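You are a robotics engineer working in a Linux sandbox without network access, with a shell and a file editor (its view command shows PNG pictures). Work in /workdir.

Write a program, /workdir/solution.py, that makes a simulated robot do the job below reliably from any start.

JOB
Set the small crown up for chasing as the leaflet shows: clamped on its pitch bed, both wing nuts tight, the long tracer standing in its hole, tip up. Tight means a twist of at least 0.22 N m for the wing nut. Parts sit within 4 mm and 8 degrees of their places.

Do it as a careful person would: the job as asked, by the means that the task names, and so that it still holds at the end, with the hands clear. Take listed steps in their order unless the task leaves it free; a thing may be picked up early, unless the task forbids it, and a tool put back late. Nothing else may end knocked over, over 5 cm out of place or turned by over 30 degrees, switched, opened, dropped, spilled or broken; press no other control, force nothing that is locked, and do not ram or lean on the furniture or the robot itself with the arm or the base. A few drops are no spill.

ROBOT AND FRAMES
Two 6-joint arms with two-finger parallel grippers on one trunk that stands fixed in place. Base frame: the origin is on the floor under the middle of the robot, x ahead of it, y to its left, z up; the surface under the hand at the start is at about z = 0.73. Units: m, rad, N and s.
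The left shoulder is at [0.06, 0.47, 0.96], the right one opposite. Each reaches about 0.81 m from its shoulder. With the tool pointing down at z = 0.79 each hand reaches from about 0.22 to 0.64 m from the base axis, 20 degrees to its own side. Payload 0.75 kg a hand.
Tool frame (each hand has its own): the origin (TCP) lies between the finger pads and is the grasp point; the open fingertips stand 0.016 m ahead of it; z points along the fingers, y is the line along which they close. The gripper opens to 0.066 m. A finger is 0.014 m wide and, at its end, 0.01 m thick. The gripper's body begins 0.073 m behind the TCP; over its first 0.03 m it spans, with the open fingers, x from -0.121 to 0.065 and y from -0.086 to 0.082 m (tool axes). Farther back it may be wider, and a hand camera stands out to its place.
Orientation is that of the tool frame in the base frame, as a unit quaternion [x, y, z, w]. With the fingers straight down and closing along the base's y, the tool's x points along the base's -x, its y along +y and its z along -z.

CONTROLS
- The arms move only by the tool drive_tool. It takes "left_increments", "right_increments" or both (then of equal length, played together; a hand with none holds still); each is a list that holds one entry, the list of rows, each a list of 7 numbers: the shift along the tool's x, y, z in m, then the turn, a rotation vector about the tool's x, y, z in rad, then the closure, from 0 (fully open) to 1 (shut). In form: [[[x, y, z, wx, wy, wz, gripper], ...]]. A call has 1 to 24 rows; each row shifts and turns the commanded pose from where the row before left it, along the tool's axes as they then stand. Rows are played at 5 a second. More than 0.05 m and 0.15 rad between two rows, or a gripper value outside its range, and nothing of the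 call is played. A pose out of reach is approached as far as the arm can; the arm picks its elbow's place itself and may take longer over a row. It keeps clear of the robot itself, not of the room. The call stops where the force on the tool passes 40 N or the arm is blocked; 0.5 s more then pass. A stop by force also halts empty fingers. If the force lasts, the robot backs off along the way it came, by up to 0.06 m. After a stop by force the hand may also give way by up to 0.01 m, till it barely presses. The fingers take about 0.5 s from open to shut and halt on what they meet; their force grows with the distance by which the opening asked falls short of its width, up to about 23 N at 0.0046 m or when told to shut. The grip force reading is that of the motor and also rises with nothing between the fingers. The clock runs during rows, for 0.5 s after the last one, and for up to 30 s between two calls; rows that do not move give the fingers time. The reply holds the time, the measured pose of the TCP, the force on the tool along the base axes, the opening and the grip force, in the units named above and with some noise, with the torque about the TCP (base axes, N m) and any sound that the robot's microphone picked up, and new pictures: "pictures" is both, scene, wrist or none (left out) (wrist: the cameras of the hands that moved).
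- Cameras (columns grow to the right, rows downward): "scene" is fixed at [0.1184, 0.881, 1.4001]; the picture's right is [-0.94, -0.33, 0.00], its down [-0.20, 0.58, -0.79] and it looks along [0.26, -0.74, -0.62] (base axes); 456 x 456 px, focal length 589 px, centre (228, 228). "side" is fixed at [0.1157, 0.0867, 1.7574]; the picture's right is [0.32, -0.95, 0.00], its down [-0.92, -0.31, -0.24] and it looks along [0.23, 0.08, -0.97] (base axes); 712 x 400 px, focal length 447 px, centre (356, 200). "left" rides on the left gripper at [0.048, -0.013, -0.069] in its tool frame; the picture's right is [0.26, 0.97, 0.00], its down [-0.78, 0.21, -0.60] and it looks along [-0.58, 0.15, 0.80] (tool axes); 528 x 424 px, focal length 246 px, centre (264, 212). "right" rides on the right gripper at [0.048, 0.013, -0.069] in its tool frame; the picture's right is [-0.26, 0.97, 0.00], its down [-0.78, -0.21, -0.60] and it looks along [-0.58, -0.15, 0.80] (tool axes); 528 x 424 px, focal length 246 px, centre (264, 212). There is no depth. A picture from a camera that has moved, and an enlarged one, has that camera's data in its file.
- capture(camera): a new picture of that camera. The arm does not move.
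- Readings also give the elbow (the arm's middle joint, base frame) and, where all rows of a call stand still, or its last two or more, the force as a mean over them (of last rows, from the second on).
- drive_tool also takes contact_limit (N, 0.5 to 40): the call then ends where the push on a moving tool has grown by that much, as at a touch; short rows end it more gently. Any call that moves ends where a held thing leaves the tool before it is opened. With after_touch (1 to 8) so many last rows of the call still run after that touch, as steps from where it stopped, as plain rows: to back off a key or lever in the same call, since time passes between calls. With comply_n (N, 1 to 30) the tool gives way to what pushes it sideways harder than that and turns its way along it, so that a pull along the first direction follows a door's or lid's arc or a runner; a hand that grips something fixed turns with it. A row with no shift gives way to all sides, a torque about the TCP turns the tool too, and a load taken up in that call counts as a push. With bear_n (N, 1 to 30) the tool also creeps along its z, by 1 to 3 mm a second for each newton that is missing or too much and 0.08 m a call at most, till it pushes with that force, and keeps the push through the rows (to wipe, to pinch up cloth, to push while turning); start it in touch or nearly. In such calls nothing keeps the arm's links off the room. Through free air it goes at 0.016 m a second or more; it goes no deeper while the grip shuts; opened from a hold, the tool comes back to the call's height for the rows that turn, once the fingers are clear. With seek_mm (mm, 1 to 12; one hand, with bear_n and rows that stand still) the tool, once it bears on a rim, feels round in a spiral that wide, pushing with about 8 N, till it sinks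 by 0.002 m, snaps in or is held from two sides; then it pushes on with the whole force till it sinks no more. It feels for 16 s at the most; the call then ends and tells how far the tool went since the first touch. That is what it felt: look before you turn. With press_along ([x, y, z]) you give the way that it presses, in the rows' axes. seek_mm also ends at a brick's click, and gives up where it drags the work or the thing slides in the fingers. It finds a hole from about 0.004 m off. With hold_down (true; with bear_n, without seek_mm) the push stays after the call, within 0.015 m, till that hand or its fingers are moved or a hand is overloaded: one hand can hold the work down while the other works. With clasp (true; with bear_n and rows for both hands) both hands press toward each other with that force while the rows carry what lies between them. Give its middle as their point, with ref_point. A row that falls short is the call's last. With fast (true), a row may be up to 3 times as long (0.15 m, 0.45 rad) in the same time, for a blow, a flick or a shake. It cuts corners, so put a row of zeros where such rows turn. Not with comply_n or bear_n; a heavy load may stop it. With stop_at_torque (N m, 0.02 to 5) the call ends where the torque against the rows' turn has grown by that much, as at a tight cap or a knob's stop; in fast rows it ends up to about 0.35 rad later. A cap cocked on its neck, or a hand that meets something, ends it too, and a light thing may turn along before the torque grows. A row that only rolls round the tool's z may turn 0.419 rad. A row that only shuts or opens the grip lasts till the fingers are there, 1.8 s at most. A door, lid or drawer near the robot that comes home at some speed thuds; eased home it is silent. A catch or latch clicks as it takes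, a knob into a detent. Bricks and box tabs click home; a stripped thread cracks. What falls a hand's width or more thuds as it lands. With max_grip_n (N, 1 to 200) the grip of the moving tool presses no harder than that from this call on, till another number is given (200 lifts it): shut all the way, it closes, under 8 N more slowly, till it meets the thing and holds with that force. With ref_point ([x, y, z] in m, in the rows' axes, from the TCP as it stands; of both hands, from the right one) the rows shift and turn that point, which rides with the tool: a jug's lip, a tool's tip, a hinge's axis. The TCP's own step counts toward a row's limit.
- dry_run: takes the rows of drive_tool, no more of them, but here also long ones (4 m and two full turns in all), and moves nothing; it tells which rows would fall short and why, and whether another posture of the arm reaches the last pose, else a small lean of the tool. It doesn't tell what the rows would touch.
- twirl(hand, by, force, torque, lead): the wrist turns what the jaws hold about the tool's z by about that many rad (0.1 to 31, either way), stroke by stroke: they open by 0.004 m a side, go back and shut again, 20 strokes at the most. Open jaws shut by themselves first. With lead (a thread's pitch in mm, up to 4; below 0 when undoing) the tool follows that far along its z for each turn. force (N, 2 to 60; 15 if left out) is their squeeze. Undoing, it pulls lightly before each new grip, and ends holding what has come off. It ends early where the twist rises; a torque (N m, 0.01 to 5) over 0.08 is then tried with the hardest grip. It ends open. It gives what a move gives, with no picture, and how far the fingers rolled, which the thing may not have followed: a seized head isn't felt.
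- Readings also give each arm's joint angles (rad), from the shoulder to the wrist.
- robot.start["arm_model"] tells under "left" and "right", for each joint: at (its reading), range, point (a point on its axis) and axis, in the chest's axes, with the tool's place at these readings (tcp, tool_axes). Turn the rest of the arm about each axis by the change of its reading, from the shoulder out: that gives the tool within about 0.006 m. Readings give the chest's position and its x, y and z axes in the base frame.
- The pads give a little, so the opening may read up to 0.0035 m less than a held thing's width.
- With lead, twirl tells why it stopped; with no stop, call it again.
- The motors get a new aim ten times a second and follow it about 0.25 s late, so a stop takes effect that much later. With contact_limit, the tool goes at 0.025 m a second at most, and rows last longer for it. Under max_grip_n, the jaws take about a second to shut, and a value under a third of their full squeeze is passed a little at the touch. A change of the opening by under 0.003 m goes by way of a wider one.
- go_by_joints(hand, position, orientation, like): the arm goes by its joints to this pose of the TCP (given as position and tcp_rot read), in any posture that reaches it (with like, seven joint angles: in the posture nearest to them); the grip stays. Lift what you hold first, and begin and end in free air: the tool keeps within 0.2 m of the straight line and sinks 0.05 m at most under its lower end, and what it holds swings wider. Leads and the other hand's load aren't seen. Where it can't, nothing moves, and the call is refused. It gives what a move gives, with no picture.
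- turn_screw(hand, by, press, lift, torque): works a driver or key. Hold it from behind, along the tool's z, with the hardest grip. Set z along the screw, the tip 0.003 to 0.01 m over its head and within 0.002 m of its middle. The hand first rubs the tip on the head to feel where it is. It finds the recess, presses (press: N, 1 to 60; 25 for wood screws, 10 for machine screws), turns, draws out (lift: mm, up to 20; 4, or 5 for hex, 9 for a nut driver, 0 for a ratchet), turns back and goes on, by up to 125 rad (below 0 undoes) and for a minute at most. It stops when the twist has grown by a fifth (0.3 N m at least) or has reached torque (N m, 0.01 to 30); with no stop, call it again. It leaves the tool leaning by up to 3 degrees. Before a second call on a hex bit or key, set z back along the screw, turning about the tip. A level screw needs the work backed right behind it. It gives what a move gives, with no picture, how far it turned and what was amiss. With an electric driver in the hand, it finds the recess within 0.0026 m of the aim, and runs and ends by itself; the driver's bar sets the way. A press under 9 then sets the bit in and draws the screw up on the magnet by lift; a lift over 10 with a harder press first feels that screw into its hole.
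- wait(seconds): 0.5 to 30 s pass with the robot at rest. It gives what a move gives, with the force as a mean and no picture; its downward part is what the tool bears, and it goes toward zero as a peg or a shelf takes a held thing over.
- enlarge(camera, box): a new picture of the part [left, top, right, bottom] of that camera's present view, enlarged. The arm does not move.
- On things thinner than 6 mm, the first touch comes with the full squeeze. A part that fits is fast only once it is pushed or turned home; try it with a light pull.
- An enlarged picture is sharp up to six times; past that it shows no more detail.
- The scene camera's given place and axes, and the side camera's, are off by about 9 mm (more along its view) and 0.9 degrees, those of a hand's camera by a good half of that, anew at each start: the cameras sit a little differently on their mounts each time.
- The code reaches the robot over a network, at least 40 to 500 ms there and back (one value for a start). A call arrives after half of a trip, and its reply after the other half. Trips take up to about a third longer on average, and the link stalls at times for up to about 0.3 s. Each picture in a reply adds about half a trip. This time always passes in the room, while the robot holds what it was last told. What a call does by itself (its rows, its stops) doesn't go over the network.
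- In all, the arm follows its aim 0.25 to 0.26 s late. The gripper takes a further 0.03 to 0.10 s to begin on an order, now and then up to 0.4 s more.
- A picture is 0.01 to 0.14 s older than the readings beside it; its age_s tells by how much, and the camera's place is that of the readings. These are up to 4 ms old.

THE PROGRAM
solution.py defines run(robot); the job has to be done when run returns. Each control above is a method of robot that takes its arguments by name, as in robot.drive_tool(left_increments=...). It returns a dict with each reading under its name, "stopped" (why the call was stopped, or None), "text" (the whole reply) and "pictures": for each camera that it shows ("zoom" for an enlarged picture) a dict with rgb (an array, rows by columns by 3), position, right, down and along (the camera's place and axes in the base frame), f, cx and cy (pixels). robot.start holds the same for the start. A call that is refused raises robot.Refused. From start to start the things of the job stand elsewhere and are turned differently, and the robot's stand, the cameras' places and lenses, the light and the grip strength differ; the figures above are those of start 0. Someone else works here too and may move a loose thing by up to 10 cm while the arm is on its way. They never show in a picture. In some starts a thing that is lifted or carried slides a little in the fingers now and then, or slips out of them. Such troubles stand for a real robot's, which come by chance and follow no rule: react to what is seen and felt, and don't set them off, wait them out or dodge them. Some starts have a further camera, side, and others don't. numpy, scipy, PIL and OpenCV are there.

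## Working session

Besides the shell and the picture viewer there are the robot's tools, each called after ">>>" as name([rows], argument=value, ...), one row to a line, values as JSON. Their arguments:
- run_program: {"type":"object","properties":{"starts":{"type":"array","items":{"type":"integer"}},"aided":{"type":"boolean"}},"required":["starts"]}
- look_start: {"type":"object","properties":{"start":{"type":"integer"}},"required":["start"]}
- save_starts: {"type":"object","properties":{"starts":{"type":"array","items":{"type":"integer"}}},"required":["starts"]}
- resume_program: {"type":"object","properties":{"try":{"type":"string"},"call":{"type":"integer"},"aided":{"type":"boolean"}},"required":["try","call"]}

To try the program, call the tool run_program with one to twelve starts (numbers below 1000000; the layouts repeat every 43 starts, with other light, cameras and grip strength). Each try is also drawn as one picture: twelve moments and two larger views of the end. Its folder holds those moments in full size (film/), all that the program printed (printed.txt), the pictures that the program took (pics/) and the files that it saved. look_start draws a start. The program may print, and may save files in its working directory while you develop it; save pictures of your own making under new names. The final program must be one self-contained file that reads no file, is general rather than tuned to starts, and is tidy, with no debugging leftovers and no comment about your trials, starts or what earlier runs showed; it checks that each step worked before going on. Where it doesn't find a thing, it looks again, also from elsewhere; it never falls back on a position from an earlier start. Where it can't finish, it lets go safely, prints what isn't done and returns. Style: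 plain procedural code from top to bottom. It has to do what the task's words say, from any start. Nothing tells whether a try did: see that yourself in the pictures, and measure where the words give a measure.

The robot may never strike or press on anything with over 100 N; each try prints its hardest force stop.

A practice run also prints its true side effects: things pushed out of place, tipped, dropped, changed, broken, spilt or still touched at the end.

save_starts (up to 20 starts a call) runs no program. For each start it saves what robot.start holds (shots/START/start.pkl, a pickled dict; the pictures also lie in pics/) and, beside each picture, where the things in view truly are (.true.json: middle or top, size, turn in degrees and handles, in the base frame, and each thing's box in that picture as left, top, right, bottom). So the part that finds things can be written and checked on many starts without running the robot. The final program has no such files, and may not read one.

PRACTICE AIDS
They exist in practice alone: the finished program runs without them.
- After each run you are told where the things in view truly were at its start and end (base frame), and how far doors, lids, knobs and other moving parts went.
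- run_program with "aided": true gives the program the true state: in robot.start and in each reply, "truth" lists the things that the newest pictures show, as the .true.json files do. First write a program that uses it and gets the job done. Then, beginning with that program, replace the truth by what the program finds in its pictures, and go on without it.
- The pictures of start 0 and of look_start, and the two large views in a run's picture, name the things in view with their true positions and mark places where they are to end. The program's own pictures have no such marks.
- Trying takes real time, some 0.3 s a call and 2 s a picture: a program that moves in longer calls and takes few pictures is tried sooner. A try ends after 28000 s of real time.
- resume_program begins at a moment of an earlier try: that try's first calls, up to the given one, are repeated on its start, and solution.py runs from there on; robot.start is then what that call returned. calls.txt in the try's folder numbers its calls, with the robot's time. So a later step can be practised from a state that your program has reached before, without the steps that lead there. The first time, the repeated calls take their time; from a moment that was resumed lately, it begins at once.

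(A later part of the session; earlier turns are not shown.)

```bash
cd /workdir; cat src/e_*.py src/f_*.py src/g_*.py src/h_*.py
```

```text
# ---------------------------------------------------------------- keeping clear

ROOM = [block(BOARD_X, BOARD_Y, (-60, 0)), block((-150, 700), (-900, 900), (-90, TABLE_Z)),
        block((-150, 700), (440, 900), (-90, 130)),
        solid([(x, y, z) for x, z in ((228, TABLE_Z), (360, 250), (450, TABLE_Z)) for y in (-300, 300)])]
ROOM += [lathed(((7.5, 103), (7.5, 123.8)), x, y) for x, y in STUDS]
TRUNK = [solid([(x, y, z) for x, z in ((0, 600), (170, 600), (170, 865), (150, 930), (100, 960), (0, 960))
                for y in (-700, 700)])]
TRUNK += [block((0, 135), (y - 100, y + 100), (900, 1050)) for y in (-470, 470)]
THINGS = {}


def skin(corners, spacing):
    """Points all over the six-sided body with these eight corners (mm)."""
    corners = np.array(corners, float).reshape(2, 2, 2, 3)
    counts = [int(norm(np.diff(corners, axis=axis)).max() / spacing) + 2 for axis in range(3)]
    shares = [np.linspace((1, 0), (0, 1), count) for count in counts]
    points = np.einsum('ai,bj,ck,ijkd->abcd', *shares, corners)
    outer = np.ones(counts, bool)
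    outer[1:-1, 1:-1, 1:-1] = False
    return points[outer] * MM


def box_skin(xs, ys, zs, spacing=14):
    return skin([(x, y, z) for x in xs for y in ys for z in zs], spacing)


FINGER_SKIN = np.vstack([skin([(x, y, z) for z, xs, ys in ((16, (-7, 7), (0, 10)), (-28, (-19, 16), (0, 21)))
                               for x in xs for y in ys], 8), skin(FINGER[1], 8)])
BODY_SKIN = np.vstack([box_skin((-25, 25), (-86, 86), (-105, -72), 11), box_skin((-35, 35), (-35, 35), (-235, -105), 24),
                       box_skin((25, 65), (-26, 26), (-92, -66), 11), box_skin((-121, -35), (-32, 32), (-150, -88))])


def hand_skin(gap):
    return np.vstack([BODY_SKIN, FINGER_SKIN + (0, gap / 2, 0), FINGER_SKIN * (1, -1, 1) - (0, gap / 2, 0)])


def shape_skin(shape):
    """Points on a thing's outside: its corners, and more along its long edges."""
    points = [part['corners'][::1 + len(part['corners']) // 40] for part in shape if part['faces'] is not None]
    for edge in np.concatenate([part['edges'] for part in shape]):
        if norm(edge[1] - edge[0]) > 0.02:
            points.append(np.linspace(edge[0], edge[1], int(norm(edge[1] - edge[0]) / 0.008)))
    return np.vstack(points)


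def obstacles(but=None):
    """The convex parts of all that stands about, each with its box in the work frame."""
    bodies = [(ROOM + BASE + STANDS, np.eye(4)), (TRUNK, ARMS['left']['foot'] @ shift(*-ARMS['left']['shoulder']))]
    bodies += [(thing['shape'], thing['pose']) for thing in THINGS.values()
               if thing is not but and thing['pose'] is not None]
    return [part for shape, pose in bodies for part in placed_parts(shape, pose)]


def placed_parts(shape, pose):
    corners = [(part['faces'], apply(pose, part['corners'])) for part in shape if part['faces'] is not None]
    return [(faces @ inv(pose), points.min(0), points.max(0)) for faces, points in corners]


def clearance(points, parts, enough=0.03):
    """How near the points come to the parts, up to `enough`."""
    low, high, nearest = points.min(0) - enough, points.max(0) + enough, enough
    for faces, part_low, part_high in parts:
        if (part_low < high).all() and (part_high > low).all():
            near = points[((points > part_low - enough) & (points < part_high + enough)).all(1)]
            if len(near):
                nearest = min(nearest, (near @ faces[:, :3].T + faces[:, 3]).max(1).min())
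    return nearest


def moving_skin(hand):
    """The hand as it is now, with what it holds."""
    held = ARMS[hand]['held']
    points = hand_skin(NOW[hand + '_finger_gap'])
    return points if held is None else np.vstack([points, apply(held['in_hand'], shape_skin(held['shape']))])


# ---------------------------------------------------------------- moving

ROBOT = {}


def call(control, **arguments):
    reply = getattr(ROBOT['robot'], control)(**arguments)
    NOW.update(reply)
    return reply


def grip_for(gap):
    return float(np.clip(1 - gap / 0.066, 0, 1))


def play(hand, aims, rest=0, **options):
    """Leads the commanded pose through the aims, a row each; tells whether the arm went all the way."""
    arm = ARMS[hand]
    aims = [arm['aim'], *aims]
    rows = [[*to_six(inv(start) @ end).tolist(), arm['grip']] for start, end in zip(aims, aims[1:])]
    rows += [[0, 0, 0, 0, 0, 0, arm['grip']]] * rest
    for first in range(0, len(rows), 24):
        reply = call('drive_tool', **{hand + '_increments': [rows[first:first + 24]]}, **options)
        if reply['stopped'] or 'out of reach' in reply['text']:
            arm.update(aim=read_tool(hand), adrift=True)
            return False
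    arm['aim'] = aims[-1]
    return True


def tie_aim(hand):
    """Makes the robot's commanded pose the same as the one noted here again, after a stop has left that in doubt."""
    arm = ARMS[hand]
    if arm['adrift']:
        try:
            call('go_by_joints', hand=hand, position=(arm['aim'][:3, 3] + arm['shoulder']).tolist(),
                 orientation=Rotation.from_matrix(arm['aim'][:3, :3]).as_quat().tolist(),
                 like=NOW[hand + '_joint angles'])
            arm['adrift'] = False
        except ROBOT['robot'].Refused:
            pass


def set_grip(hand, grip, **options):
    ARMS[hand]['grip'] = grip
    return play(hand, [], rest=1, **options)


def play_angles(hand, waypoints, stride=0.04, turn=0.14, **options):
    """Leads the commanded joint angles through the waypoints, in rows no longer than a stride and a turn."""
    aims, start = [], solve_angles(hand, ARMS[hand]['aim'])
    for end in waypoints:
        count = 1
        while True:
            poses = [links(hand, angles)[-1] for angles in np.linspace(start, end, count + 1)]
            steps = np.array([between(a, b) for a, b in zip(poses, poses[1:])])
            excess = max(norm(steps[:, :3]).max() / stride, norm(steps[:, 3:]).max() / turn,
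                         np.abs(end - start).max() / count / 0.2)
            if excess <= 1:
                break
            count = max(count + 1, int(count * excess))
        aims += poses[1:]
        start = end
    return play(hand, aims, **options)


def dead_band(hand, angles):
    """The middle and half width of the band by which each joint's command leads its reading, for sag and friction."""
    reach = norm((links(hand, angles)[5] @ shift(z=0.06))[:2, 3])
    middle = np.array([0, 9 - 38 * reach, 2, 0, -3.5, 0]) * MM + ARMS[hand]['trim']
    return middle, np.array([4, 30 * reach - 2, 7, 2.5, 2.5, 4]) * MM


def follow(hand, waypoints, learn=True, **options):
    """Takes the joints' readings through the waypoints, commanding as much beyond each as friction holds them back."""
    arm = ARMS[hand]
    start = at = solve_angles(hand, read_tool(hand))
    lead, commands = solve_angles(hand, arm['aim']) - at, []
    for angles in waypoints:
        middle, half = dead_band(hand, angles)
        change = angles - at
        way = np.sign(change) * (np.abs(change) > 0.0008)
        edge = middle + way * half * np.where(np.abs(change) > 0.02, 1, 0.75)
        short = ((edge - lead) * way > 0) | (np.abs(change) > 0.02)
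        lead, at = np.where(short, edge, lead), angles
        commands.append(np.maximum(angles + lead, LOWEST - 0.1))
    went = play_angles(hand, commands, **options)
    if went and learn:
        at = solve_angles(hand, read_tool(hand))
        moved = ((at - start) * way > 0.003) | (np.abs(change) > 0.02)
        arm['trim'] = np.clip(arm['trim'] + 0.4 * moved * (commands[-1] - at - middle - way * half), -0.05, 0.05)
    return went


def slide(hand, goal, stride=0.012, **options):
    """Moves the tool along a straight line."""
    start = tool(hand)
    way = between(start, goal)
    count = int(max(norm(way[:3]) / stride, norm(way[3:]) / 0.1)) + 1
    poses = np.array([nudged(start, way * share) for share in np.arange(1, count + 1) / count])
    return follow(hand, angles_for(hand, poses), **options)


def settle(hand, goal, within=0.001, tries=6, point=(0, 0, 0)):
    """Corrects the tool's pose till a point that rides with it is within so much of its place; returns the miss."""
    for attempt in range(tries + 1):
        miss = apply(goal, point) - apply(tool(hand), point)
        turned = norm(between(tool(hand), goal)[3:])
        if attempt == tries or (norm(miss * (1, 1, 0.6)) < within and turned < 12 * within):
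            return miss
        slide(hand, goal, rest=1)


def swung(aim, turn):
    """The commanded pose turned at the wrist, whose joints follow small steps far better than those of the arm."""
    return aim @ shift(z=-WRIST) @ to_pose([0, 0, 0, *turn]) @ shift(z=WRIST)


def wiggle(hand):
    """Leads the fingertips round a small circle, so that a part that presses on a rim finds its way in."""
    aim, angles = ARMS[hand]['aim'], np.arange(0, 541, 60) * DEG
    play(hand, [swung(aim, (0.012 * np.cos(angle), 0.012 * np.sin(angle), 0)) for angle in angles] + [aim])


def lower(hand, goal, point, guided=0.0, wiggle_over=np.inf):
    """Sinks to a pose in short steps, the wrist keeping a point over its place but for the last, guided stretch.

    It ends there, or where the tool presses on something; returns how far above its place the point stays.
    """
    lag, drags, wiggles = 0.0, [], 2
    for _ in range(40):
        now = tool(hand)
        at = apply(now, point)
        miss = apply(goal, point) - at
        push = NOW[hand + '_force'][2] - (np.median(drags) if drags else 3)
        stalled = lag > 0.03 or (lag > 0.003 and push > 4.5) or (lag > 0 and push > 10)
        if miss[2] > -0.0008 or (stalled and not (wiggles and wiggle_over < -miss[2] < guided + 0.008)):
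            break
        if stalled:
            wiggles -= 1
            wiggle(hand)
            lag = max(lag - (at - apply(tool(hand), point))[2], 0)
            continue
        step = np.clip(-miss[2], 0.0015, 0.003)
        moves = np.cross(now[:3, :2].T, at - apply(now, (0, 0, -WRIST))).T
        turn = np.r_[0.85 * np.linalg.solve(moves[:2], miss[:2]), 0.6 * between(now, goal)[3:] @ now[:3, 2]]
        turn = np.clip(turn, -0.025, 0.025) * (-miss[2] > guided)
        if not play(hand, [raised(hand, swung(ARMS[hand]['aim'], turn), -max(step + moves[2] @ turn[:2], step / 2))]):
            lag = 0.0
            break
        sunk = at[2] - apply(tool(hand), point)[2]
        lag = lag + step - sunk if sunk < 0.4 * step else 0.0
        if lag == 0:
            drags.append(NOW[hand + '_force'][2])
    height = (apply(tool(hand), point) - apply(goal, point))[2]
    if lag > 0.003:
        play(hand, [raised(hand, ARMS[hand]['aim'], lag - 0.001)])
    return height


def raised(hand, aim, by):
    """The commanded pose shifted so that the tool truly goes straight up."""
    return shift(*(read_tool(hand) @ inv(tool(hand)))[:3, 2] * by) @ aim


def roll(hand, angle, step=0.41, **options):
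    """Turns the wrist alone, till its joint is commanded to this angle about the tool's z."""
    aim = ARMS[hand]['aim']
    by = angle - SIDE[hand] * solve_angles(hand, aim)[5]
    count = int(abs(by) / step) + 1
    return play(hand, [aim @ spin(2, by * (k + 1) / count) for k in range(count)], **options)


def route(hand, goal):
    """Joint waypoints to the goal angles that keep the hand and its load clear, rising no more than needed."""
    start, points, parts = read_angles(hand), moving_skin(hand), obstacles()

    def room(angles):
        return clearance(apply(true_tool(hand, angles), points), parts)

    def free(begin, end, least):
        count = int(np.abs(end - begin) @ (0.6, 0.6, 0.5, 0.25, 0.25, 0.13) / 0.015) + 3
        return all(room(angles) > least for angles in np.linspace(begin, end, count)[1:-1])

    rise = np.array([0, -1, 0, 0, 0, 0])
    at_start, at_goal = min(room(start), 0.018) - 0.003, min(room(goal), 0.018) - 0.003
    if free(start, goal, min(at_start, at_goal, 0.015) if np.abs(goal - start).max() < 0.3 else 0.018):
        return [goal]
    for height in (0.05, 0.1, 0.16, 0.24, 0.33, 0.45, 0.6):
        for up, down in ((height, 0), (0, height), (height, height / 3), (height / 3, height), (height, height)):
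            first, second = start + up * rise, goal + down * rise
            if free(first, second, 0.02) and free(start, first, at_start) and free(second, goal, at_goal):
                return [first] * (up > 0) + [second] * (down > 0) + [goal]
    return None


def travel(hand, goal, **options):
    """Takes the tool to a pose by a clear way; tells whether it got there."""
    angles = angles_for(hand, goal)
    waypoints = route(hand, angles) if in_range(angles) else None
    if waypoints is None:
        return False
    tie_aim(hand)
    stride = 0.04 if ARMS[hand]['held'] is None else 0.025
    return follow(hand, waypoints, stride=stride, rest=1, **options)


def park(hand):
    """Puts the arm up and out of the way, on its own side."""
    angles = np.array([0.15, -0.35, 1.95, 0, 1.45, 0.15])
    if np.abs(read_angles(hand) - angles)[:3].max() > 0.1:
        travel(hand, true_tool(hand, angles))


# ---------------------------------------------------------------- looking

# Colours against the board's, as the middle and half width of redness, yellowness and log brightness.
COLOURS = {'red': ((0.52, -0.25, -0.3), (0.19, 0.2, 1.2)), 'wood': ((0.205, 0.155, 0.15), (0.07, 0.075, 1.0)),
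           'brass': ((0.25, 0.72, -0.3), (0.32, 0.47, 1.4)), 'silver': ((0.05, 0.08, 0.7), (0.07, 0.085, 1.0)),
           'pitch': ((0.05, 0.04, -1.1), (0.055, 0.075, 1.15)), 'steel': ((0.045, 0.095, -0.3), (0.07, 0.08, 0.9))}


def log_colour(rgb):
    red, green, blue = np.moveaxis(np.log(rgb + 8), -1, 0)
    return np.stack([red - green, 2 * green - red - blue, (red + green + blue) / 3], -1)


def likeness(view, colour, pixels):
    middle, width = COLOURS[colour]
    off = (log_colour(sample(view['rgb'], pixels)) - view['board'] - middle) / width
    return np.exp(-(off ** 4).sum(-1))


def grid(xs, ys, z, spacing):
    x, y = np.meshgrid(np.arange(*xs, spacing), np.arange(*ys, spacing), indexing='ij')
    return np.stack([x, y, np.full(x.shape, z)], -1)


def balance(hand, view):
    """Notes the board's colour in this view, or keeps the last one where little of the board is seen."""
    points = grid((-0.14, 0.21), (-0.36, 0.36), 0, 0.008).reshape(-1, 3)
    points = points[in_sight(view, points)]
    board = ARMS[hand].setdefault('board', np.array([-0.025, 0.015, 4.83]))
    if len(points) > 30:
        colours = log_colour(sample(view['rgb'], project(view, points)[None]))[0]
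        for width in ((0.1, 0.12, 0.6), (0.03, 0.04, 0.5)):
            near = colours[(np.abs(colours - board) < width).all(1)]
            board = np.median(near, 0) if len(near) > 25 else board
    ARMS[hand]['board'] = view['board'] = board


def aim_view(hand, view):
    """Gives the view its camera's true pose, and the fingers that hide part of it."""
    view['camera'] = true_camera(hand, view['shot'], ARMS[hand]['errors'])
    view['tool'] = view['camera'] @ inv(mount(hand))
    view['hiding'] = fingers_at(view['tool'], NOW[hand + '_finger_gap'])


def read_view(hand, picture):
    view, angles = make_view(picture, None), read_angles(hand)
    view['shot'] = angles, inv(links(hand, angles)[-1]) @ read_camera(hand, picture)
    aim_view(hand, view)
    balance(hand, view)
    return view


def past(view, but=None):
    """The view with the base and the known things added to what hides part of it."""
    bodies = [] if but is BASE else [(BASE, np.eye(4))]
    for thing in THINGS.values():
        if thing is not but and thing['pose'] is not None:
            bodies.append((thing['shape'], thing['pose']))
    for hand in HANDS:
        held = ARMS[hand]['held']
        if held is not None and held is not but:
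            bodies.append((held['shape'], tool(hand) @ held['in_hand']))
    return dict(view, hiding=view['hiding'] + bodies)


def sight_base(hand, view):
    """Fits the base in the view and learns the arm's errors from it; tells whether the base was found."""
    camera, slopes = camera_slopes(hand, view['shot'])
    spread = slopes @ ARMS[hand]['spread'] @ slopes.T + 4 * WOBBLE
    seen = past(view, BASE)
    pixels, _, moves = edge_points(seen, BASE, np.eye(4))
    if len(pixels) < 100:
        return False
    doubt = np.sqrt(((moves @ spread) * moves).sum(1).mean())
    fits = []
    for roll in ((-3, 0, 3) if doubt > 4 else (0,)):
        base = camera @ spin(2, roll * DEG) @ inv(camera)
        if doubt > 2:
            du, dv = best_slide(seen, BASE, base, int(min(4 * doubt, 60)))[0] * 0.85 / view['f']
            base = camera @ to_pose([0, 0, 0, -dv, du, 0]) @ inv(camera) @ base
        fits.append(fit(seen, BASE, base, spread, (12, 6, 4, 3) if doubt > 2 else (6, 3, 3)))
    base, (share, _), information = max(fits, key=lambda found: found[1])
    if share < 0.62:
        return False
    note_sighting(hand, view['shot'], inv(base) @ camera, information)
    aim_view(hand, view)
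    balance(hand, view)
    return True


def snap(hand):
    """A view from where the hand is."""
    return read_view(hand, call('capture', camera=hand)['pictures'][hand])


def close_up(hand, view, points, most=4):
    """An enlarged view of these points, if that is worth a picture."""
    size = np.array(view['rgb'].shape[1::-1])
    pixels = project(view, points)
    zoom = min(most, *(size / (np.ptp(pixels, axis=0) + 24)))
    if zoom < 1.5:
        return view
    corner = np.clip((pixels.min(0) + pixels.max(0) - size / zoom) / 2, 0, size - size / zoom)
    box = [int(side) for side in (*corner, *(corner + size / zoom))]
    return read_view(hand, call('enlarge', camera=hand, box=box)['pictures']['zoom'])


def view_pose(hand, target, distance, roll=None, lean=0.0, swing=0.0, above=0.02):
    """The tool pose, of those that are reached and clear, that best sees the target from this far.

    Roll is the tool's heading in the work frame; lean and swing tip it away from the shoulder and across that way.
    """
    out = heading(hand, target)
    rolls = out + np.arange(-150, 151, 30) * DEG if roll is None else roll + np.array([0, -20, 20, -40, 40]) * DEG
    sight = apply(mount(hand), distance * np.array([0, -np.sin(21 * DEG), np.cos(21 * DEG)]))
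    poses, costs = [], []
    for extra in np.arange(-10, 51, 6) * DEG:
        for turn in rolls:
            pose = spin(2, out) @ spin(1, -lean - extra) @ spin(0, swing) @ spin(2, turn - out) @ DOWN
            poses.append(shift(*target) @ pose @ shift(*-sight))
            costs.append(2 * abs(extra) + (0 if roll is None else abs(turn - roll)))
    angles = angles_for(hand, np.array(poses))
    costs = costs + 0.1 * np.abs(angles - read_angles(hand)).max(1)
    points, parts = moving_skin(hand), obstacles()
    for k in np.argsort(costs):
        if in_range(angles[k]) and clearance(apply(poses[k], points), parts, above) >= above:
            return poses[k]
    return None


def look(hand, target, distance, **options):
    """Goes to look at a point and returns the view, or None where the arm cannot."""
    pose = view_pose(hand, np.asarray(target, float), distance, **options)
    if pose is None or not travel(hand, pose):
        return None
    return snap(hand)


def spot_base(views, floor):
    """The base's rough pose, from where the views show its red wood near the floor pose; None if they do not."""
    plane = apply(floor, grid((-0.35, 0.35), (-0.6, 0.6), 0.031, 0.005))
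    red = np.zeros(plane.shape[:2], np.float32)
    for view in views:
        seen = in_sight(view, plane.reshape(-1, 3)).reshape(red.shape)
        red += seen * (2 * likeness(view, 'red', project(view, plane)) - 1)
    around = grid((-0.17, 0.171), (-0.17, 0.171), 0, 0.005)
    best = (0.3, None)
    for yaw in np.arange(-90, 90, 3) * DEG:
        outside = (np.abs(apply(spin(2, -yaw), around))[..., :2] - (0.085, 0.12)).max(-1)
        kernel = np.where(outside < 0, 1.0, np.where(outside < 0.025, -0.5, 0))
        votes = cv2.filter2D(red, -1, kernel / np.abs(kernel).sum(), borderType=cv2.BORDER_CONSTANT)
        if votes.max() > best[0]:
            x, y, _ = plane.reshape(-1, 3)[votes.argmax()]
            best = (votes.max(), shift(x, y, floor[2, 3]) @ spin(2, yaw))
    return best[1]


def find_base(start):
    """Looks for the base, sweeping the arms over the table if need be, and makes its frame the work frame."""
    views = [read_view(hand, start['pictures'][hand]) for hand in HANDS]
    for hand, turn in ((None, 0), ('left', 0.6), ('right', 0.6), ('left', 1.0), ('right', 1.0), ('left', 0.2)):
        if hand:
            park(OTHER[hand])
            tie_aim(hand)
            follow(hand, [np.array([turn, 0.2, 1.35, 0, 1.45, 0])], rest=1)
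            views.append(snap(hand))
        base = spot_base(views, shift(0.45, 0, 0.7445))
        if base is not None:
            for arm in ARMS.values():
                arm['foot'] = inv(base) @ arm['foot']
            return True
    return False


def calibrate(hand):
    """Learns the arm's errors by looking at the base from many sides; tells whether they are known well enough."""
    arm = ARMS[hand]
    park(OTHER[hand])
    for distance, roll, lean, swing in ((0.36, 0, 0, 0), (0.33, 70, 0, 12), (0.27, 130, 15, 25), (0.26, 10, 35, 0),
                                        (0.27, -130, 15, -25), (0.3, -70, 0, -12), (0.22, 0, 0, 0),
                                        (0.33, 40, 20, -20), (0.33, -40, 20, 20), (0.3, 100, 0, 0), (0.3, -100, 0, 0)):
        view = look(hand, (0, 0.015, 0.04), distance, roll=heading(hand, (0, 0)) + roll * DEG, lean=lean * DEG,
                    swing=swing * DEG, above=0.05)
        base = None if view is None or arm['sightings'] else spot_base([view], np.eye(4))
        if base is not None:
            arm['foot'] = inv(base) @ arm['foot']
            aim_view(hand, view)
        if view is not None:
            sight_base(hand, view)
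        if len(arm['sightings']) >= 7:
            break
    return len(arm['sightings']) >= 4


# ---------------------------------------------------------------- the loose parts: how they rest, are held and end

PINCH = np.array([0, 0, 10]) * MM
ALONG_X = spin(2, 90 * DEG) @ DOWN
LYING = spin(1, 90 * DEG)
TIPPED = spin(0, 99 * DEG)


def pinches(point, way, width, lean, cost=0.0, slack=20, deep=16, step=10, flips=(0, 180), swings=(0,), squares=False):
    """Grasps at a point of a part (mm), the open fingertips reaching no more than `deep` below it.

    `way` turns the upright tool into the part's frame. From there it leans in the fingers' plane by up to `lean`
    degrees and swings across it. 'approach' is the tool's pose on the lying part and 'tool' that on the held one; they
    differ where flat sides square the part in the fingers.
    """
    gap, grasps = min(width + slack, 66), []
    tips = np.array(oblong((-7, 7), (-gap / 2 - 10, gap / 2 + 10), 6))
    for angle, swing, flip in itertools.product(range(-lean, lean + 1, step), swings, flips):
        turn = spin(1, angle * DEG) @ spin(0, swing * DEG)
        frame = shift(*np.array(point) * MM) @ way @ shift(z=min(deep - apply(turn, tips)[:, 2].max(), 0) * MM) @ turn
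        grip = spin(2, flip * DEG) @ shift(*-PINCH)
        grasps.append(dict(approach=frame @ grip, tool=frame @ spin(0, -swing * squares * DEG) @ grip,
                           width=width * MM, gap=gap * MM, cost=cost))
    return grasps


def turns(pose, count):
    return [pose @ spin(2, 2 * np.pi * k / count) for k in range(count)]


BED_GRASPS = [*pinches((0, 0, 22), ALONG_X, 55.6, 50),
              *pinches((0, -8, 22), ALONG_X, 55.6, 20, 0.3),
              *pinches((0, 0, 17), ALONG_X, 55.6, 40, 3, step=20, swings=(-10, 10), squares=True)]
CROWN_GRASPS = [*pinches((0, 0, 14), LYING, 57.5, 40),
                *pinches((0, 0, 14), LYING, 57.5, 40, 2, step=20, swings=(-15, 15))]
BAR_GRASPS = [*pinches((-34, 0, 6.5), DOWN, 24, 50, deep=7.5, flips=[0]),
              *pinches((34, 0, 6.5), DOWN, 24, 50, deep=7.5, flips=[180]),
              *pinches((0, 0, 6.5), DOWN, 24, 40, 1.5, deep=7.5),
              *(grasp for x in (-60, 60) for grasp in pinches((x, 0, 6.5), DOWN, 24, 40, 2.5, 14, 7.5, 20)),
              *(grasp for x in (-45, 0, 45)
                for grasp in pinches((x, 0, 6.5), DOWN, 24, 30, 3, 11, 8, 15, swings=(-11, 11), squares=True))]
NUT_GRASPS = [*pinches((0, 0, 17), ALONG_X, 40.8, 50, 0, 16),
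              *pinches((0, 0, 8.5), DOWN, 17.5, 50, 0.5, 16, 7),
              *(grasp for yaw in (-22, 22)
                for grasp in pinches((0, 0, 8.5), spin(2, yaw * DEG) @ DOWN, 17.5, 45, 1.2, 20, 7, 15)),
              *(grasp for x in (-15.5, 15.5) for grasp in
                pinches((x, 0, 17), DOWN, 3.8, 45, 2.5, 12, 15, 15, swings=(-35, -18, 18, 35), squares=True)),
              *pinches((0, 0, 17), inv(TIPPED) @ ALONG_X, 40.8, 55, 0.8, 12, 5.2),
              *pinches((0, 0, 6), inv(TIPPED) @ DOWN, 12.1, 45, 2, 26, 7, 15)]
TRACER_GRASPS = [grasp for way in (LYING, spin(2, -90 * DEG) @ LYING) for grasp in (
    *pinches((0, 0, -2), way, 9.8, 55, deep=3.6, step=5),
    *pinches((0, 0, -30), way, 9.8, 40, 2, 14, 3.6, 20),
    *pinches((0, 0, 18), way, 9.8, 40, 2, 14, 3.6, 20),
    *pinches((0, 0, -2), way, 9.8, 40, 3, 10, 3.6, 20, swings=(-12, 12), squares=True))]

# rests: how a part lies on a flat top; perches: how on its stands; footprint: the half sizes of what it stands on;
# sure: the score from which a fit counts as the part; mouth: how far over its place it meets what it is set into;
# foot: its point that goes in first; play: how far over its place it may be let go; marks: the points that have to be
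# within the leeway of their places.
KINDS = {
    'bed': dict(shape=BED, colour='pitch', grasps=BED_GRASPS, rests=[np.eye(4)], perches=[], footprint=(0.028, 0.055),
                sure=0.5, zoom=4, mouth=0.008, foot=(0, 0, 0), play=0.004,
                marks=oblong((-0.028, 0.028), (-0.055, 0.055), 0), leeway=0.0038),
    'crown': dict(shape=CROWN, colour='silver', grasps=CROWN_GRASPS, rests=[shift(z=0.0265) @ spin(1, 80 * DEG)],
                  perches=[shift(z=0.035) @ LYING], footprint=(0.05, 0.05), sure=0.45, zoom=1, mouth=0.012,
                  foot=(0, 0, 0), play=0.005, marks=[(0, 0, -0.025), (0, 0, 0.025)], leeway=0.0035),
    'bar': dict(shape=BAR, colour='wood', grasps=BAR_GRASPS, rests=[shift(z=0.003)], perches=[shift(z=0.012)],
                footprint=(0.03, 0.012), sure=0.55, zoom=4, mouth=0.021, foot=(0, 0, 0), play=0.005,
                marks=[(-0.068, 0, 0), (0.068, 0, 0)], leeway=0.003),
    'nut': dict(shape=NUT, colour='brass', grasps=NUT_GRASPS, rests=[np.eye(4), shift(z=0.0092) @ TIPPED], perches=[],
                footprint=(0.012, 0.012), sure=0.48, zoom=4, mouth=0.002, foot=(0, 0, 0), play=0.001,
                marks=[(0, 0, 0)], leeway=0.0026),
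    'tracer': dict(shape=TRACER, colour='steel', grasps=TRACER_GRASPS, rests=turns(shift(z=0.0049) @ LYING, 4)[:2],
                   perches=[shift(z=0.019) @ LYING], footprint=(0.047, 0.005), sure=0.48, zoom=4, mouth=0.021,
                   foot=(0, 0, -0.047), play=0.008, marks=[(0, 0, -0.02)], leeway=0.004),
}


def inner_points(shape, low, high):
    """About 300 points spread through the shape."""
    points = np.random.default_rng(0).uniform(low, high, (4000, 3))
    depths = [(points @ part['faces'][:, :3].T + part['faces'][:, 3]).max(1) for part in shape
              if part['faces'] is not None]
    return points[np.min(depths, 0) < -0.0008][:300]


def new_thing(name, kind):
    shape = KINDS[kind]['shape']
    corners = np.vstack([part['corners'] for part in shape])
    low, high = corners.min(0), corners.max(0)
    THINGS[name] = dict(KINDS[kind], name=name, kind=kind, pose=None, last=None, seated=False,
                        middle=(low + high) / 2, size=norm(high - low) / 2, inner=inner_points(shape, low, high))
    return THINGS[name]
```

```bash
cd /workdir; cat src/i_*.py src/j_*.py
```

```text
# ---------------------------------------------------------------- finding the loose parts

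BENCH = np.array([[-0.15, -0.52], [0.27, 0.385]])


def spread_of(axes, shifts, turns):
    """The covariance of a nudge with these doubts (mm, degrees) along the axes of a pose."""
    frame = np.kron(np.eye(2), axes[:3, :3])
    return frame @ np.diag(np.r_[np.array(shifts) * MM, np.array(turns) * DEG] ** 2) @ frame.T


def corners_of(thing, pose):
    return apply(pose, np.vstack([part['corners'] for part in thing['shape']]))


def middle_of(thing, pose):
    return apply(pose, thing['middle'])


def paint(size, outlines):
    """The mask of the convex hulls of these sets of pixels."""
    mask = np.zeros(size, np.uint8)
    for pixels in outlines:
        cv2.fillConvexPoly(mask, cv2.convexHull(np.round(np.clip(pixels, -1e5, 1e5) * 8).astype(np.int32)), 1, shift=3)
    return mask


def solids_at(shape, pose):
    return [apply(pose, part['corners']) for part in shape if part['faces'] is not None]


def colour_map(view, colour):
    """For each pixel: 1 where it has the colour, -1 where it has not, and 0 where the fingers are."""
    if colour not in view:
        size = view['rgb'].shape[:2]
        fingers = [project(view, corners) for shape, pose in view['hiding'][:2] for corners in solids_at(shape, pose)]
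        free = 1 - cv2.dilate(paint(size, fingers), np.ones((5, 5)))
        view[colour] = ((2 * likeness(view, colour, np.mgrid[:size[1], :size[0]].T) - 1) * free).astype(np.float32)
    return view[colour]


def stencil(outlines, rim_width):
    """Weights that sum a colour map over these outlines (px round their middle) less a rim round them."""
    half = int(max(np.abs(pixels).max() for pixels in outlines)) + rim_width + 2
    inside = paint((2 * half + 1,) * 2, [pixels + half for pixels in outlines])
    around = cv2.dilate(inside, cv2.getStructuringElement(cv2.MORPH_ELLIPSE, (2 * rim_width + 1,) * 2)) - inside
    return np.float32(0.62 * inside / inside.sum() - 0.38 * around / around.sum())


def cast(view, points, height):
    """Where the camera's rays through the points meet the level plane at this height."""
    eye = view['camera'][:3, 3]
    return eye + (points - eye) * (height - eye[2]) / (points[..., 2:] - eye[2])


def colour_plan(view, colour, plane):
    """The colour map as it falls on a level grid; 0 where that is out of view or seen at too flat an angle."""
    pixels = project(view, plane).astype(np.float32)
    alike = cv2.remap(colour_map(view, colour), pixels[..., 0], pixels[..., 1], cv2.INTER_LINEAR)
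    return alike * (unit(view['camera'][:3, 3] - plane)[..., 2] > 0.5)


def spot(view, thing, spacing=0.003):
    """The places where the view shows the part's colour in about its outline, each with its vote, best first."""
    plane = grid((-0.22, 0.33), (-0.58, 0.45), middle_of(thing, thing['rests'][0])[2], spacing)
    alike = colour_plan(view, thing['colour'], plane)
    for other in THINGS.values():
        if other is not thing and other['pose'] is not None and other['kind'] == thing['kind']:
            alike[norm(plane - cast(view, middle_of(other, other['pose']), plane[0, 0, 2])) < 0.024] = -1
    votes = np.full(alike.shape, -1.0)
    for rest in thing['rests']:
        for pose in turns(np.eye(4), 24):
            outlines = [(corners - middle_of(thing, pose @ rest))[:, 1::-1] / spacing
                        for corners in solids_at(thing['shape'], pose @ rest)]
            votes = np.maximum(votes, cv2.filter2D(alike, -1, stencil(outlines, 3), borderType=cv2.BORDER_CONSTANT))
    votes[((plane[..., :2] < BENCH[0]) | (plane[..., :2] > BENCH[1])).any(-1)] = -1
    places = []
    while votes.max() > 0.15 and len(places) < 4:
        places.append((votes.max(), plane.reshape(-1, 3)[votes.argmax()]))
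        votes[norm(plane - places[-1][1]) < max(thing['size'], 0.035)] = -1
    return places


def ground(points):
    """The height of the table, the board, the base or a stand under each point."""
    heights = np.full(len(points), TABLE_Z * MM)
    for part in [ROOM[0], BASE[0], *STANDS]:
        low, high = part['corners'].min(0), part['corners'].max(0)
        under = ((points > low) & (points < high))[:, :2].all(1)
        heights[under] = np.maximum(heights[under], high[2])
    return heights


def proposals(view, thing, place, reach=0.022):
    """The ways in which the part may lie near this place that best fill its colour in the view."""
    spacing, half = thing['size'] / 40, 1.6 * thing['size'] + reach + 0.008
    plane = place + grid((-half, half), (-half, half), 0, spacing)
    alike, near = colour_plan(view, thing['colour'], plane), norm(plane - place) < reach
    levels = np.unique(ground(plane[::4, ::4].reshape(-1, 3)))
    ways = [(level, shift(z=level) @ rest) for level in levels for rest in thing['rests']]
    ways += [(None, perch) for perch in thing['perches'] if ((levels > 0.005) & (levels < 0.025)).any()]
    found = []
    for level, rest in ways:
        middle = middle_of(thing, rest)
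        for turn in turns(np.eye(4), 36):
            pose = shift(*cast(view, place, middle[2])) @ turn @ shift(*-middle) @ rest
            outlines = [(cast(view, corners, place[2]) - place)[:, 1::-1] / spacing
                        for corners in solids_at(thing['shape'], pose)]
            votes = cv2.filter2D(alike, -1, stencil(outlines, int(0.005 / spacing) + 1))[near]
            pose = shift(*cast(view, plane[near][votes.argmax()], middle[2])) @ turn @ shift(*-middle) @ rest
            under = ground(apply(pose, thing['inner']))
            if level is None or ((under > level).mean() < 0.1 and (under == level).mean() > 0.3):
                found.append((votes.max(), pose))
    return [pose for _, pose in sorted(found, key=lambda pair: -pair[0])[:16]]


def colour_share(view, thing, pose):
    """How much of what the view shows of the part in this pose has the part's colour."""
    points = apply(pose, thing['inner'])
    points = points[in_sight(view, points)]
    return likeness(view, thing['colour'], project(view, points)[None]).mean() if len(points) > 10 else 0.0


def match(view, thing, poses, spread, reaches):
    """Fits the part from each of these poses; returns how well it agrees with the view and its pose, best first.

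    Colour counts only for a part that lies loose: on the clamp or in the fingers, metal mirrors what is near.
    """
    seen, found = past(view, thing), []
    loose = not thing['seated'] and all(arm['held'] is not thing for arm in ARMS.values())
    for pose in poses:
        pose, shares, _ = fit(seen, thing['shape'], pose, spread, reaches)
        found.append((np.mean(shares) * (min(1, 0.2 + 2 * colour_share(seen, thing, pose)) if loose else 1), pose))
    return sorted(found, key=lambda pair: -pair[0])


def shade(view, pose, points):
    """The log brightness at these points of a part (mm), and which of them are in sight."""
    points = apply(pose, np.array(points) * MM)
    return log_colour(sample(view['rgb'], project(view, points)[None]))[0, :, 2], in_sight(view, points)


def hollow_sign(view, pose):
    """How much more the shading varies where the bed's hollow should be wide than at the same place turned round."""
    varies = []
    for way in (1, -1):
        rows = [shade(view, pose, [(x, way * y, 29.7) for x in range(-22, 23, 2)]) for y in range(14, 43, 2)]
        shades, seen = np.array(rows).swapaxes(0, 1)
        flat = np.median(shade(view, pose, [(x, way * 49, 29.7) for x in range(-22, 23, 2)])[0])
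        outer = np.abs(np.arange(-22, 23, 2)) > 16
        telling = (outer | (np.arange(14, 43, 2)[:, None] > 36)) & (seen > 0)
        varies.append(np.abs(shades - flat)[telling].mean() if telling.sum() > 30 else np.nan)
    return np.nan_to_num(np.log(varies[0] / varies[1]))


def tip_sign(view, pose):
    """How much more the tracer lightens where its tip should begin than at the same place turned round."""
    near = apply(inv(pose), view['camera'][:3, 3])
    face = 4.5 * np.sign(near[:2]) * (np.abs(near[:2]) == np.abs(near[:2]).max())
    steps = []
    for way in (1, -1):
        shades, seen = shade(view, pose, [(*face * (1 - (z > 26) * 0.25), way * z) for z in (19, 21, 23, 29, 31, 33)])
        steps.append(abs(shades[3:].mean() - shades[:3].mean()) if seen.all() else 0.0)
    return 4 * (steps[0] - steps[1])


SIGNS = {'bed': (hollow_sign, spin(2, np.pi)), 'tracer': (tip_sign, spin(0, np.pi))}
LEVEL = spread_of(np.eye(4), (6, 6, 1), (0.8, 0.8, 8))
LEANING = spread_of(np.eye(4), (6, 6, 5), (7, 7, 8))


def refit(hand, view, thing, fits):
    """Refines the best rough fits on an enlarged view: as the part is supposed to lie, or leaning if it clearly does.

    A nut on its side rocks onto either wing; its pose is given with the wings level, as it is to be gripped.
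    """
    near = close_up(hand, view, corners_of(thing, fits[0][1]), thing['zoom'])
    level = match(near, thing, [pose for _, pose in fits[:6]], LEVEL, (12, 6, 4, 3))
    leaning = level[:3]
    for reaches in ((12, 8, 6), (8, 4, 3)):
        leaning = match(near, thing, [pose for _, pose in leaning], LEANING, reaches)
    margin = 0.05 if thing['kind'] == 'bar' or level[0][0] < 0.55 else 0.15
    score, pose = leaning[0] if leaning[0][0] > level[0][0] + margin else level[0]
    if thing['kind'] == 'nut' and abs(pose[2, 2]) < 0.5:
        pose = pose @ spin(2, -np.arctan2(pose[2, 0], pose[2, 1]))
    return near, score, pose


def study(hand, view, thing, place):
    """The part's pose, if the view shows the whole of it near this place and tells its way round; else None."""
    fits = match(view, thing, proposals(view, thing, place), LEVEL, (8, 4, 3))
    if not fits or fits[0][0] < 0.6 * thing['sure']:
        return None
    near, score, pose = refit(hand, view, thing, fits)
    if score < thing['sure'] or in_sight(view, apply(pose, thing['inner'])).mean() < 0.85:
        return None
    if thing['kind'] not in SIGNS:
        return pose
    sign, turned_round = SIGNS[thing['kind']]
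    sign = sign(past(near, thing), pose)
    return None if abs(sign) < 0.45 else pose if sign > 0 else pose @ turned_round


def confirm(hand, thing, others=()):
    """Fits the part where it is supposed to be, or in one of the other poses; forgets its pose if it is not there."""
    view = snap(hand)
    starts = [shift(x, y) @ thing['pose'] for x, y in ((0, 0), (0.006, 0), (-0.006, 0), (0, 0.006), (0, -0.006))]
    _, score, pose = refit(hand, view, thing, match(view, thing, [*starts, *others], LEVEL, (12, 6, 4, 3)))
    if score > 0.85 * thing['sure']:
        thing['pose'] = pose
    else:
        forget(thing)
    return thing['pose'] is not None


def forget(thing):
    thing.update(last=middle_of(thing, thing['pose']), pose=None, seated=False)


def free_hand(place):
    """The nearer of the hands that hold nothing, opened, with the other one out of the way."""
    hand = min(HANDS, key=lambda hand: norm(ARMS[hand]['foot'][:2, 3] - place[:2]) + (ARMS[hand]['held'] is not None))
    park(OTHER[hand])
    ARMS[hand]['grip'] = 0.0
    return hand


def examine(thing, place):
    """Looks for the part near this place from close by, from up to three sides; tells whether it was found."""
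    hand = free_hand(place)
    for turn in (0, 90, -90):
        view = look(hand, place, 0.21, roll=heading(hand, place) + turn * DEG if turn else None)
        if view is not None:
            spots = [spotted for _, spotted in spot(view, thing) if norm((spotted - place)[:2]) < 0.13]
            if not spots:
                return False
            place = spots[0]
            thing['pose'] = study(hand, view, thing, place)
            if thing['pose'] is not None:
                return True
    return False


def overview(x, y, turn):
    hand = free_hand(np.array([x, y]))
    view = look(hand, (x, y, 0), 0.33, roll=heading(hand, (x, y)) + turn * DEG, above=0.08)
    if view is not None:
        sight_base(hand, view)
    return view


SWEEPS = ([(0.12, 0.25, 50), (0, 0.25, -50), (0, -0.25, 50), (0.12, -0.25, -50)],
          [(0.16, 0.05, -40), (-0.05, 0.1, 100), (0, 0.3, 130), (-0.05, -0.1, -100), (0.05, -0.4, 0), (0.16, -0.05, 40)],
          [(0.1, 0.15, -120), (-0.05, 0.2, 0), (0, 0, 0), (-0.05, -0.2, 0), (0.15, -0.35, 110), (0.1, -0.15, 120)])


def find(things):
    """Looks for these parts, first where they were last and then all over the bench; tells whether all were found."""
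    for thing in things:
        if thing['pose'] is None and thing['last'] is not None:
            examine(thing, thing['last'])
    for sweep in SWEEPS:
        missing = [thing for thing in things if thing['pose'] is None]
        views = [overview(*target) for target in sweep if missing]
        for thing in missing:
            spots = [pair for view in views if view is not None for pair in spot(view, thing)]
            tried = []
            for _, place in sorted(spots, key=lambda pair: -pair[0]):
                if thing['pose'] is None and len(tried) < 3 and all(norm(place - other) > 0.05 for other in tried):
                    tried.append(place)
                    examine(thing, place)
    return all(thing['pose'] is not None for thing in things)


def look_round(place):
    """Finds anew the loose parts that lay near this place, as one of them may have been moved."""
    near = [thing for thing in THINGS.values() if thing['pose'] is not None and not thing['seated']
            and norm((middle_of(thing, thing['pose']) - place)[:2]) < thing['size'] + 0.15]
    for thing in near:
        forget(thing)
        find([thing])


# ---------------------------------------------------------------- planning grasps and places in between

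HOVER, MOVE_COST, BASE_TOP = 0.045, 3.0, 0.0316


def open_gap(grasp, letting_go=False):
    return min(grasp['width'] + 0.006, 0.066) if letting_go else grasp['gap']


def reach_costs(hand, tools):
    """How awkward these tool poses, and the hovers over them, are for the arm; infinite where it cannot take them."""
    angles = [angles_for(hand, shift(z=height) @ tools) for height in (0, HOVER)]
    lean = np.arccos(np.clip(-tools[..., 2, 2], -1, 1))
    margin = np.minimum(*(np.minimum(at - LOWEST, HIGHEST - at) for at in angles))
    cost = (lean / 0.7) ** 2 + (np.clip(1 - margin / (0.2, 0.2, 0.35, 0.2, 0.3, 0.3), 0, None) ** 2).sum(-1)
    return np.where((margin > 0.03).all(-1) & (lean < 62 * DEG), cost, np.inf)


def room_cost(pose, gap, parts):
    """How cramped the open hand is in this pose and on its way there; infinite where it would touch something."""
    points = hand_skin(gap)
    tips = points[:, 2] > 0.005
    points = apply(pose, points)
    below = min(clearance(points[tips] + (0, 0, rise), parts) - (rise > 0) * 0.002 for rise in (0, 0.006, 0.02))
    around = min(clearance(points[~tips] + (0, 0, rise), parts) for rise in (0, 0.015, 0.03))
    if below < 0.0003 or around < 0.003:
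        return np.inf
    return max(1 - below / 0.003, 0) ** 2 + 2 * max(1 - around / 0.012, 0) ** 2


def resting_places(thing, pose):
    """Poses in which the part, from this one, could be put down on the board or the base, clear of everything else."""
    spots = [(x, y, 0) for x in np.arange(-0.12, 0.19, 0.03) for y in np.arange(-0.33, 0.34, 0.03)]
    spots += [(x, y, BASE_TOP) for x in (-0.06, -0.03, 0, 0.03, 0.06) for y in (-0.055, -0.07, -0.085, -0.1)
              if np.hypot(x, y + 0.085) > 0.025]
    corners = np.array(oblong(*((-half, half) for half in thing['footprint']), 0))
    points = shape_skin(thing['shape'])
    parts = obstacles(thing)
    around = {z: [part for part in parts if part[2][2] > z + 0.002] for z in (0, BASE_TOP)}
    rests = [rest for k, rest in enumerate(thing['rests']) if k == 0 or rest[2, :3] @ pose[2, :3] > 0.7]
    places = []
    for spot in spots:
        low, high = ((-0.077, -0.115), (0.077, -0.037)) if spot[2] else ((-0.135, -0.355), (0.205, 0.355))
        for place in turns(shift(*spot), 12):
            under = apply(place, corners)[:, :2]
            if (under > low).all() and (under < high).all():
                places += [place @ rest for rest in rests
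                           if clearance(apply(place @ rest, points), around[spot[2]], 0.013) > 0.012]
    return places


def cheapest_way(costs, goals):
    """The cheapest chain of (pose, hand and grasp, next pose) from pose 0 to one of the poses 1 to `goals`."""
    to_go = np.full(len(costs), np.inf)
    to_go[1:goals + 1] = 0
    stages = []
    for _ in range(3 if len(costs) > goals + 1 else 1):
        setting = costs + to_go[:, None]
        setting[0] = np.inf
        target = setting.argmin(0)
        taking = costs + setting.min(0) + MOVE_COST
        stages.append((taking.argmin(1), target))
        to_go = taking.min(1)
        to_go[1:goals + 1] = 0
    way, at = [], 0
    for grasp, target in reversed(stages):
        if at == 0 or at > goals:
            way.append((at, grasp[at], target[grasp[at]]))
            at = way[-1][2]
    return to_go[0], way


def floor_costs(thing, places):
    """How cramped each grasp is, in each of these resting places, by the top that the part rests on alone."""
    costs, points = {}, shape_skin(thing['shape'])
    for pose in places:
        if tuple(pose[2].round(4)) not in costs:
            top = shift(z=BASE_TOP * (apply(pose, points)[:, 2].min() > 0.02))
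            floor = placed_parts([block((-900, 900), (-900, 900), (-90, 0))], top)
            costs[tuple(pose[2].round(4))] = [room_cost(pose @ grasp['tool'], grasp['gap'], floor)
                                              for grasp in thing['grasps']]
    return [costs[tuple(pose[2].round(4))] for pose in places]


def plan(thing, goals, hands=HANDS, shunned=()):
    """The hand, the grasp and the pose for the part's next move toward one of the goals, and whether that is a goal."""
    grasps, parts, best = thing['grasps'], obstacles(thing), None
    for staged in (False, True):
        places = resting_places(thing, thing['pose']) if staged else []
        poses = np.array([thing['pose'], *goals, *places])
        tools = poses[:, None] @ np.array([grasp['tool'] for grasp in grasps])
        tools[0] = [thing['pose'] @ grasp['approach'] for grasp in grasps]
        rooms = np.array([[0.0] * len(grasps)] * (1 + len(goals)) + floor_costs(thing, places))
        costs = np.stack([reach_costs(hand, tools) + rooms + [grasp['cost'] / 2 for grasp in grasps]
                          for hand in HANDS], 1)
        costs[1:len(goals) + 1, [hand not in hands for hand in HANDS]] = np.inf
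        for hand, grasp in shunned:
            costs[0, HANDS.index(hand), grasp] += 1.5
        known = set()
        for _ in range(1500):
            cost, way = cheapest_way(costs.reshape(len(poses), -1), len(goals))
            new = {(pose, k % len(grasps)) for start, k, end in way for pose in (start, end)} - known
            if not new or cost == np.inf:
                break
            known |= new
            for pose, k in new:
                room = room_cost(tools[pose, k], open_gap(grasps[k], 0 < pose <= len(goals)), parts)
                costs[pose, :, k] += max(room - rooms[pose, k], 0)
        if cost < np.inf and not new:
            _, k, end = way[0]
            best = dict(hand=HANDS[k // len(grasps)], grasp=k % len(grasps), pose=poses[end], last=end <= len(goals),
                        cost=cost)
            if cost < 2 * MOVE_COST + 0.3:
                break
    return best
```

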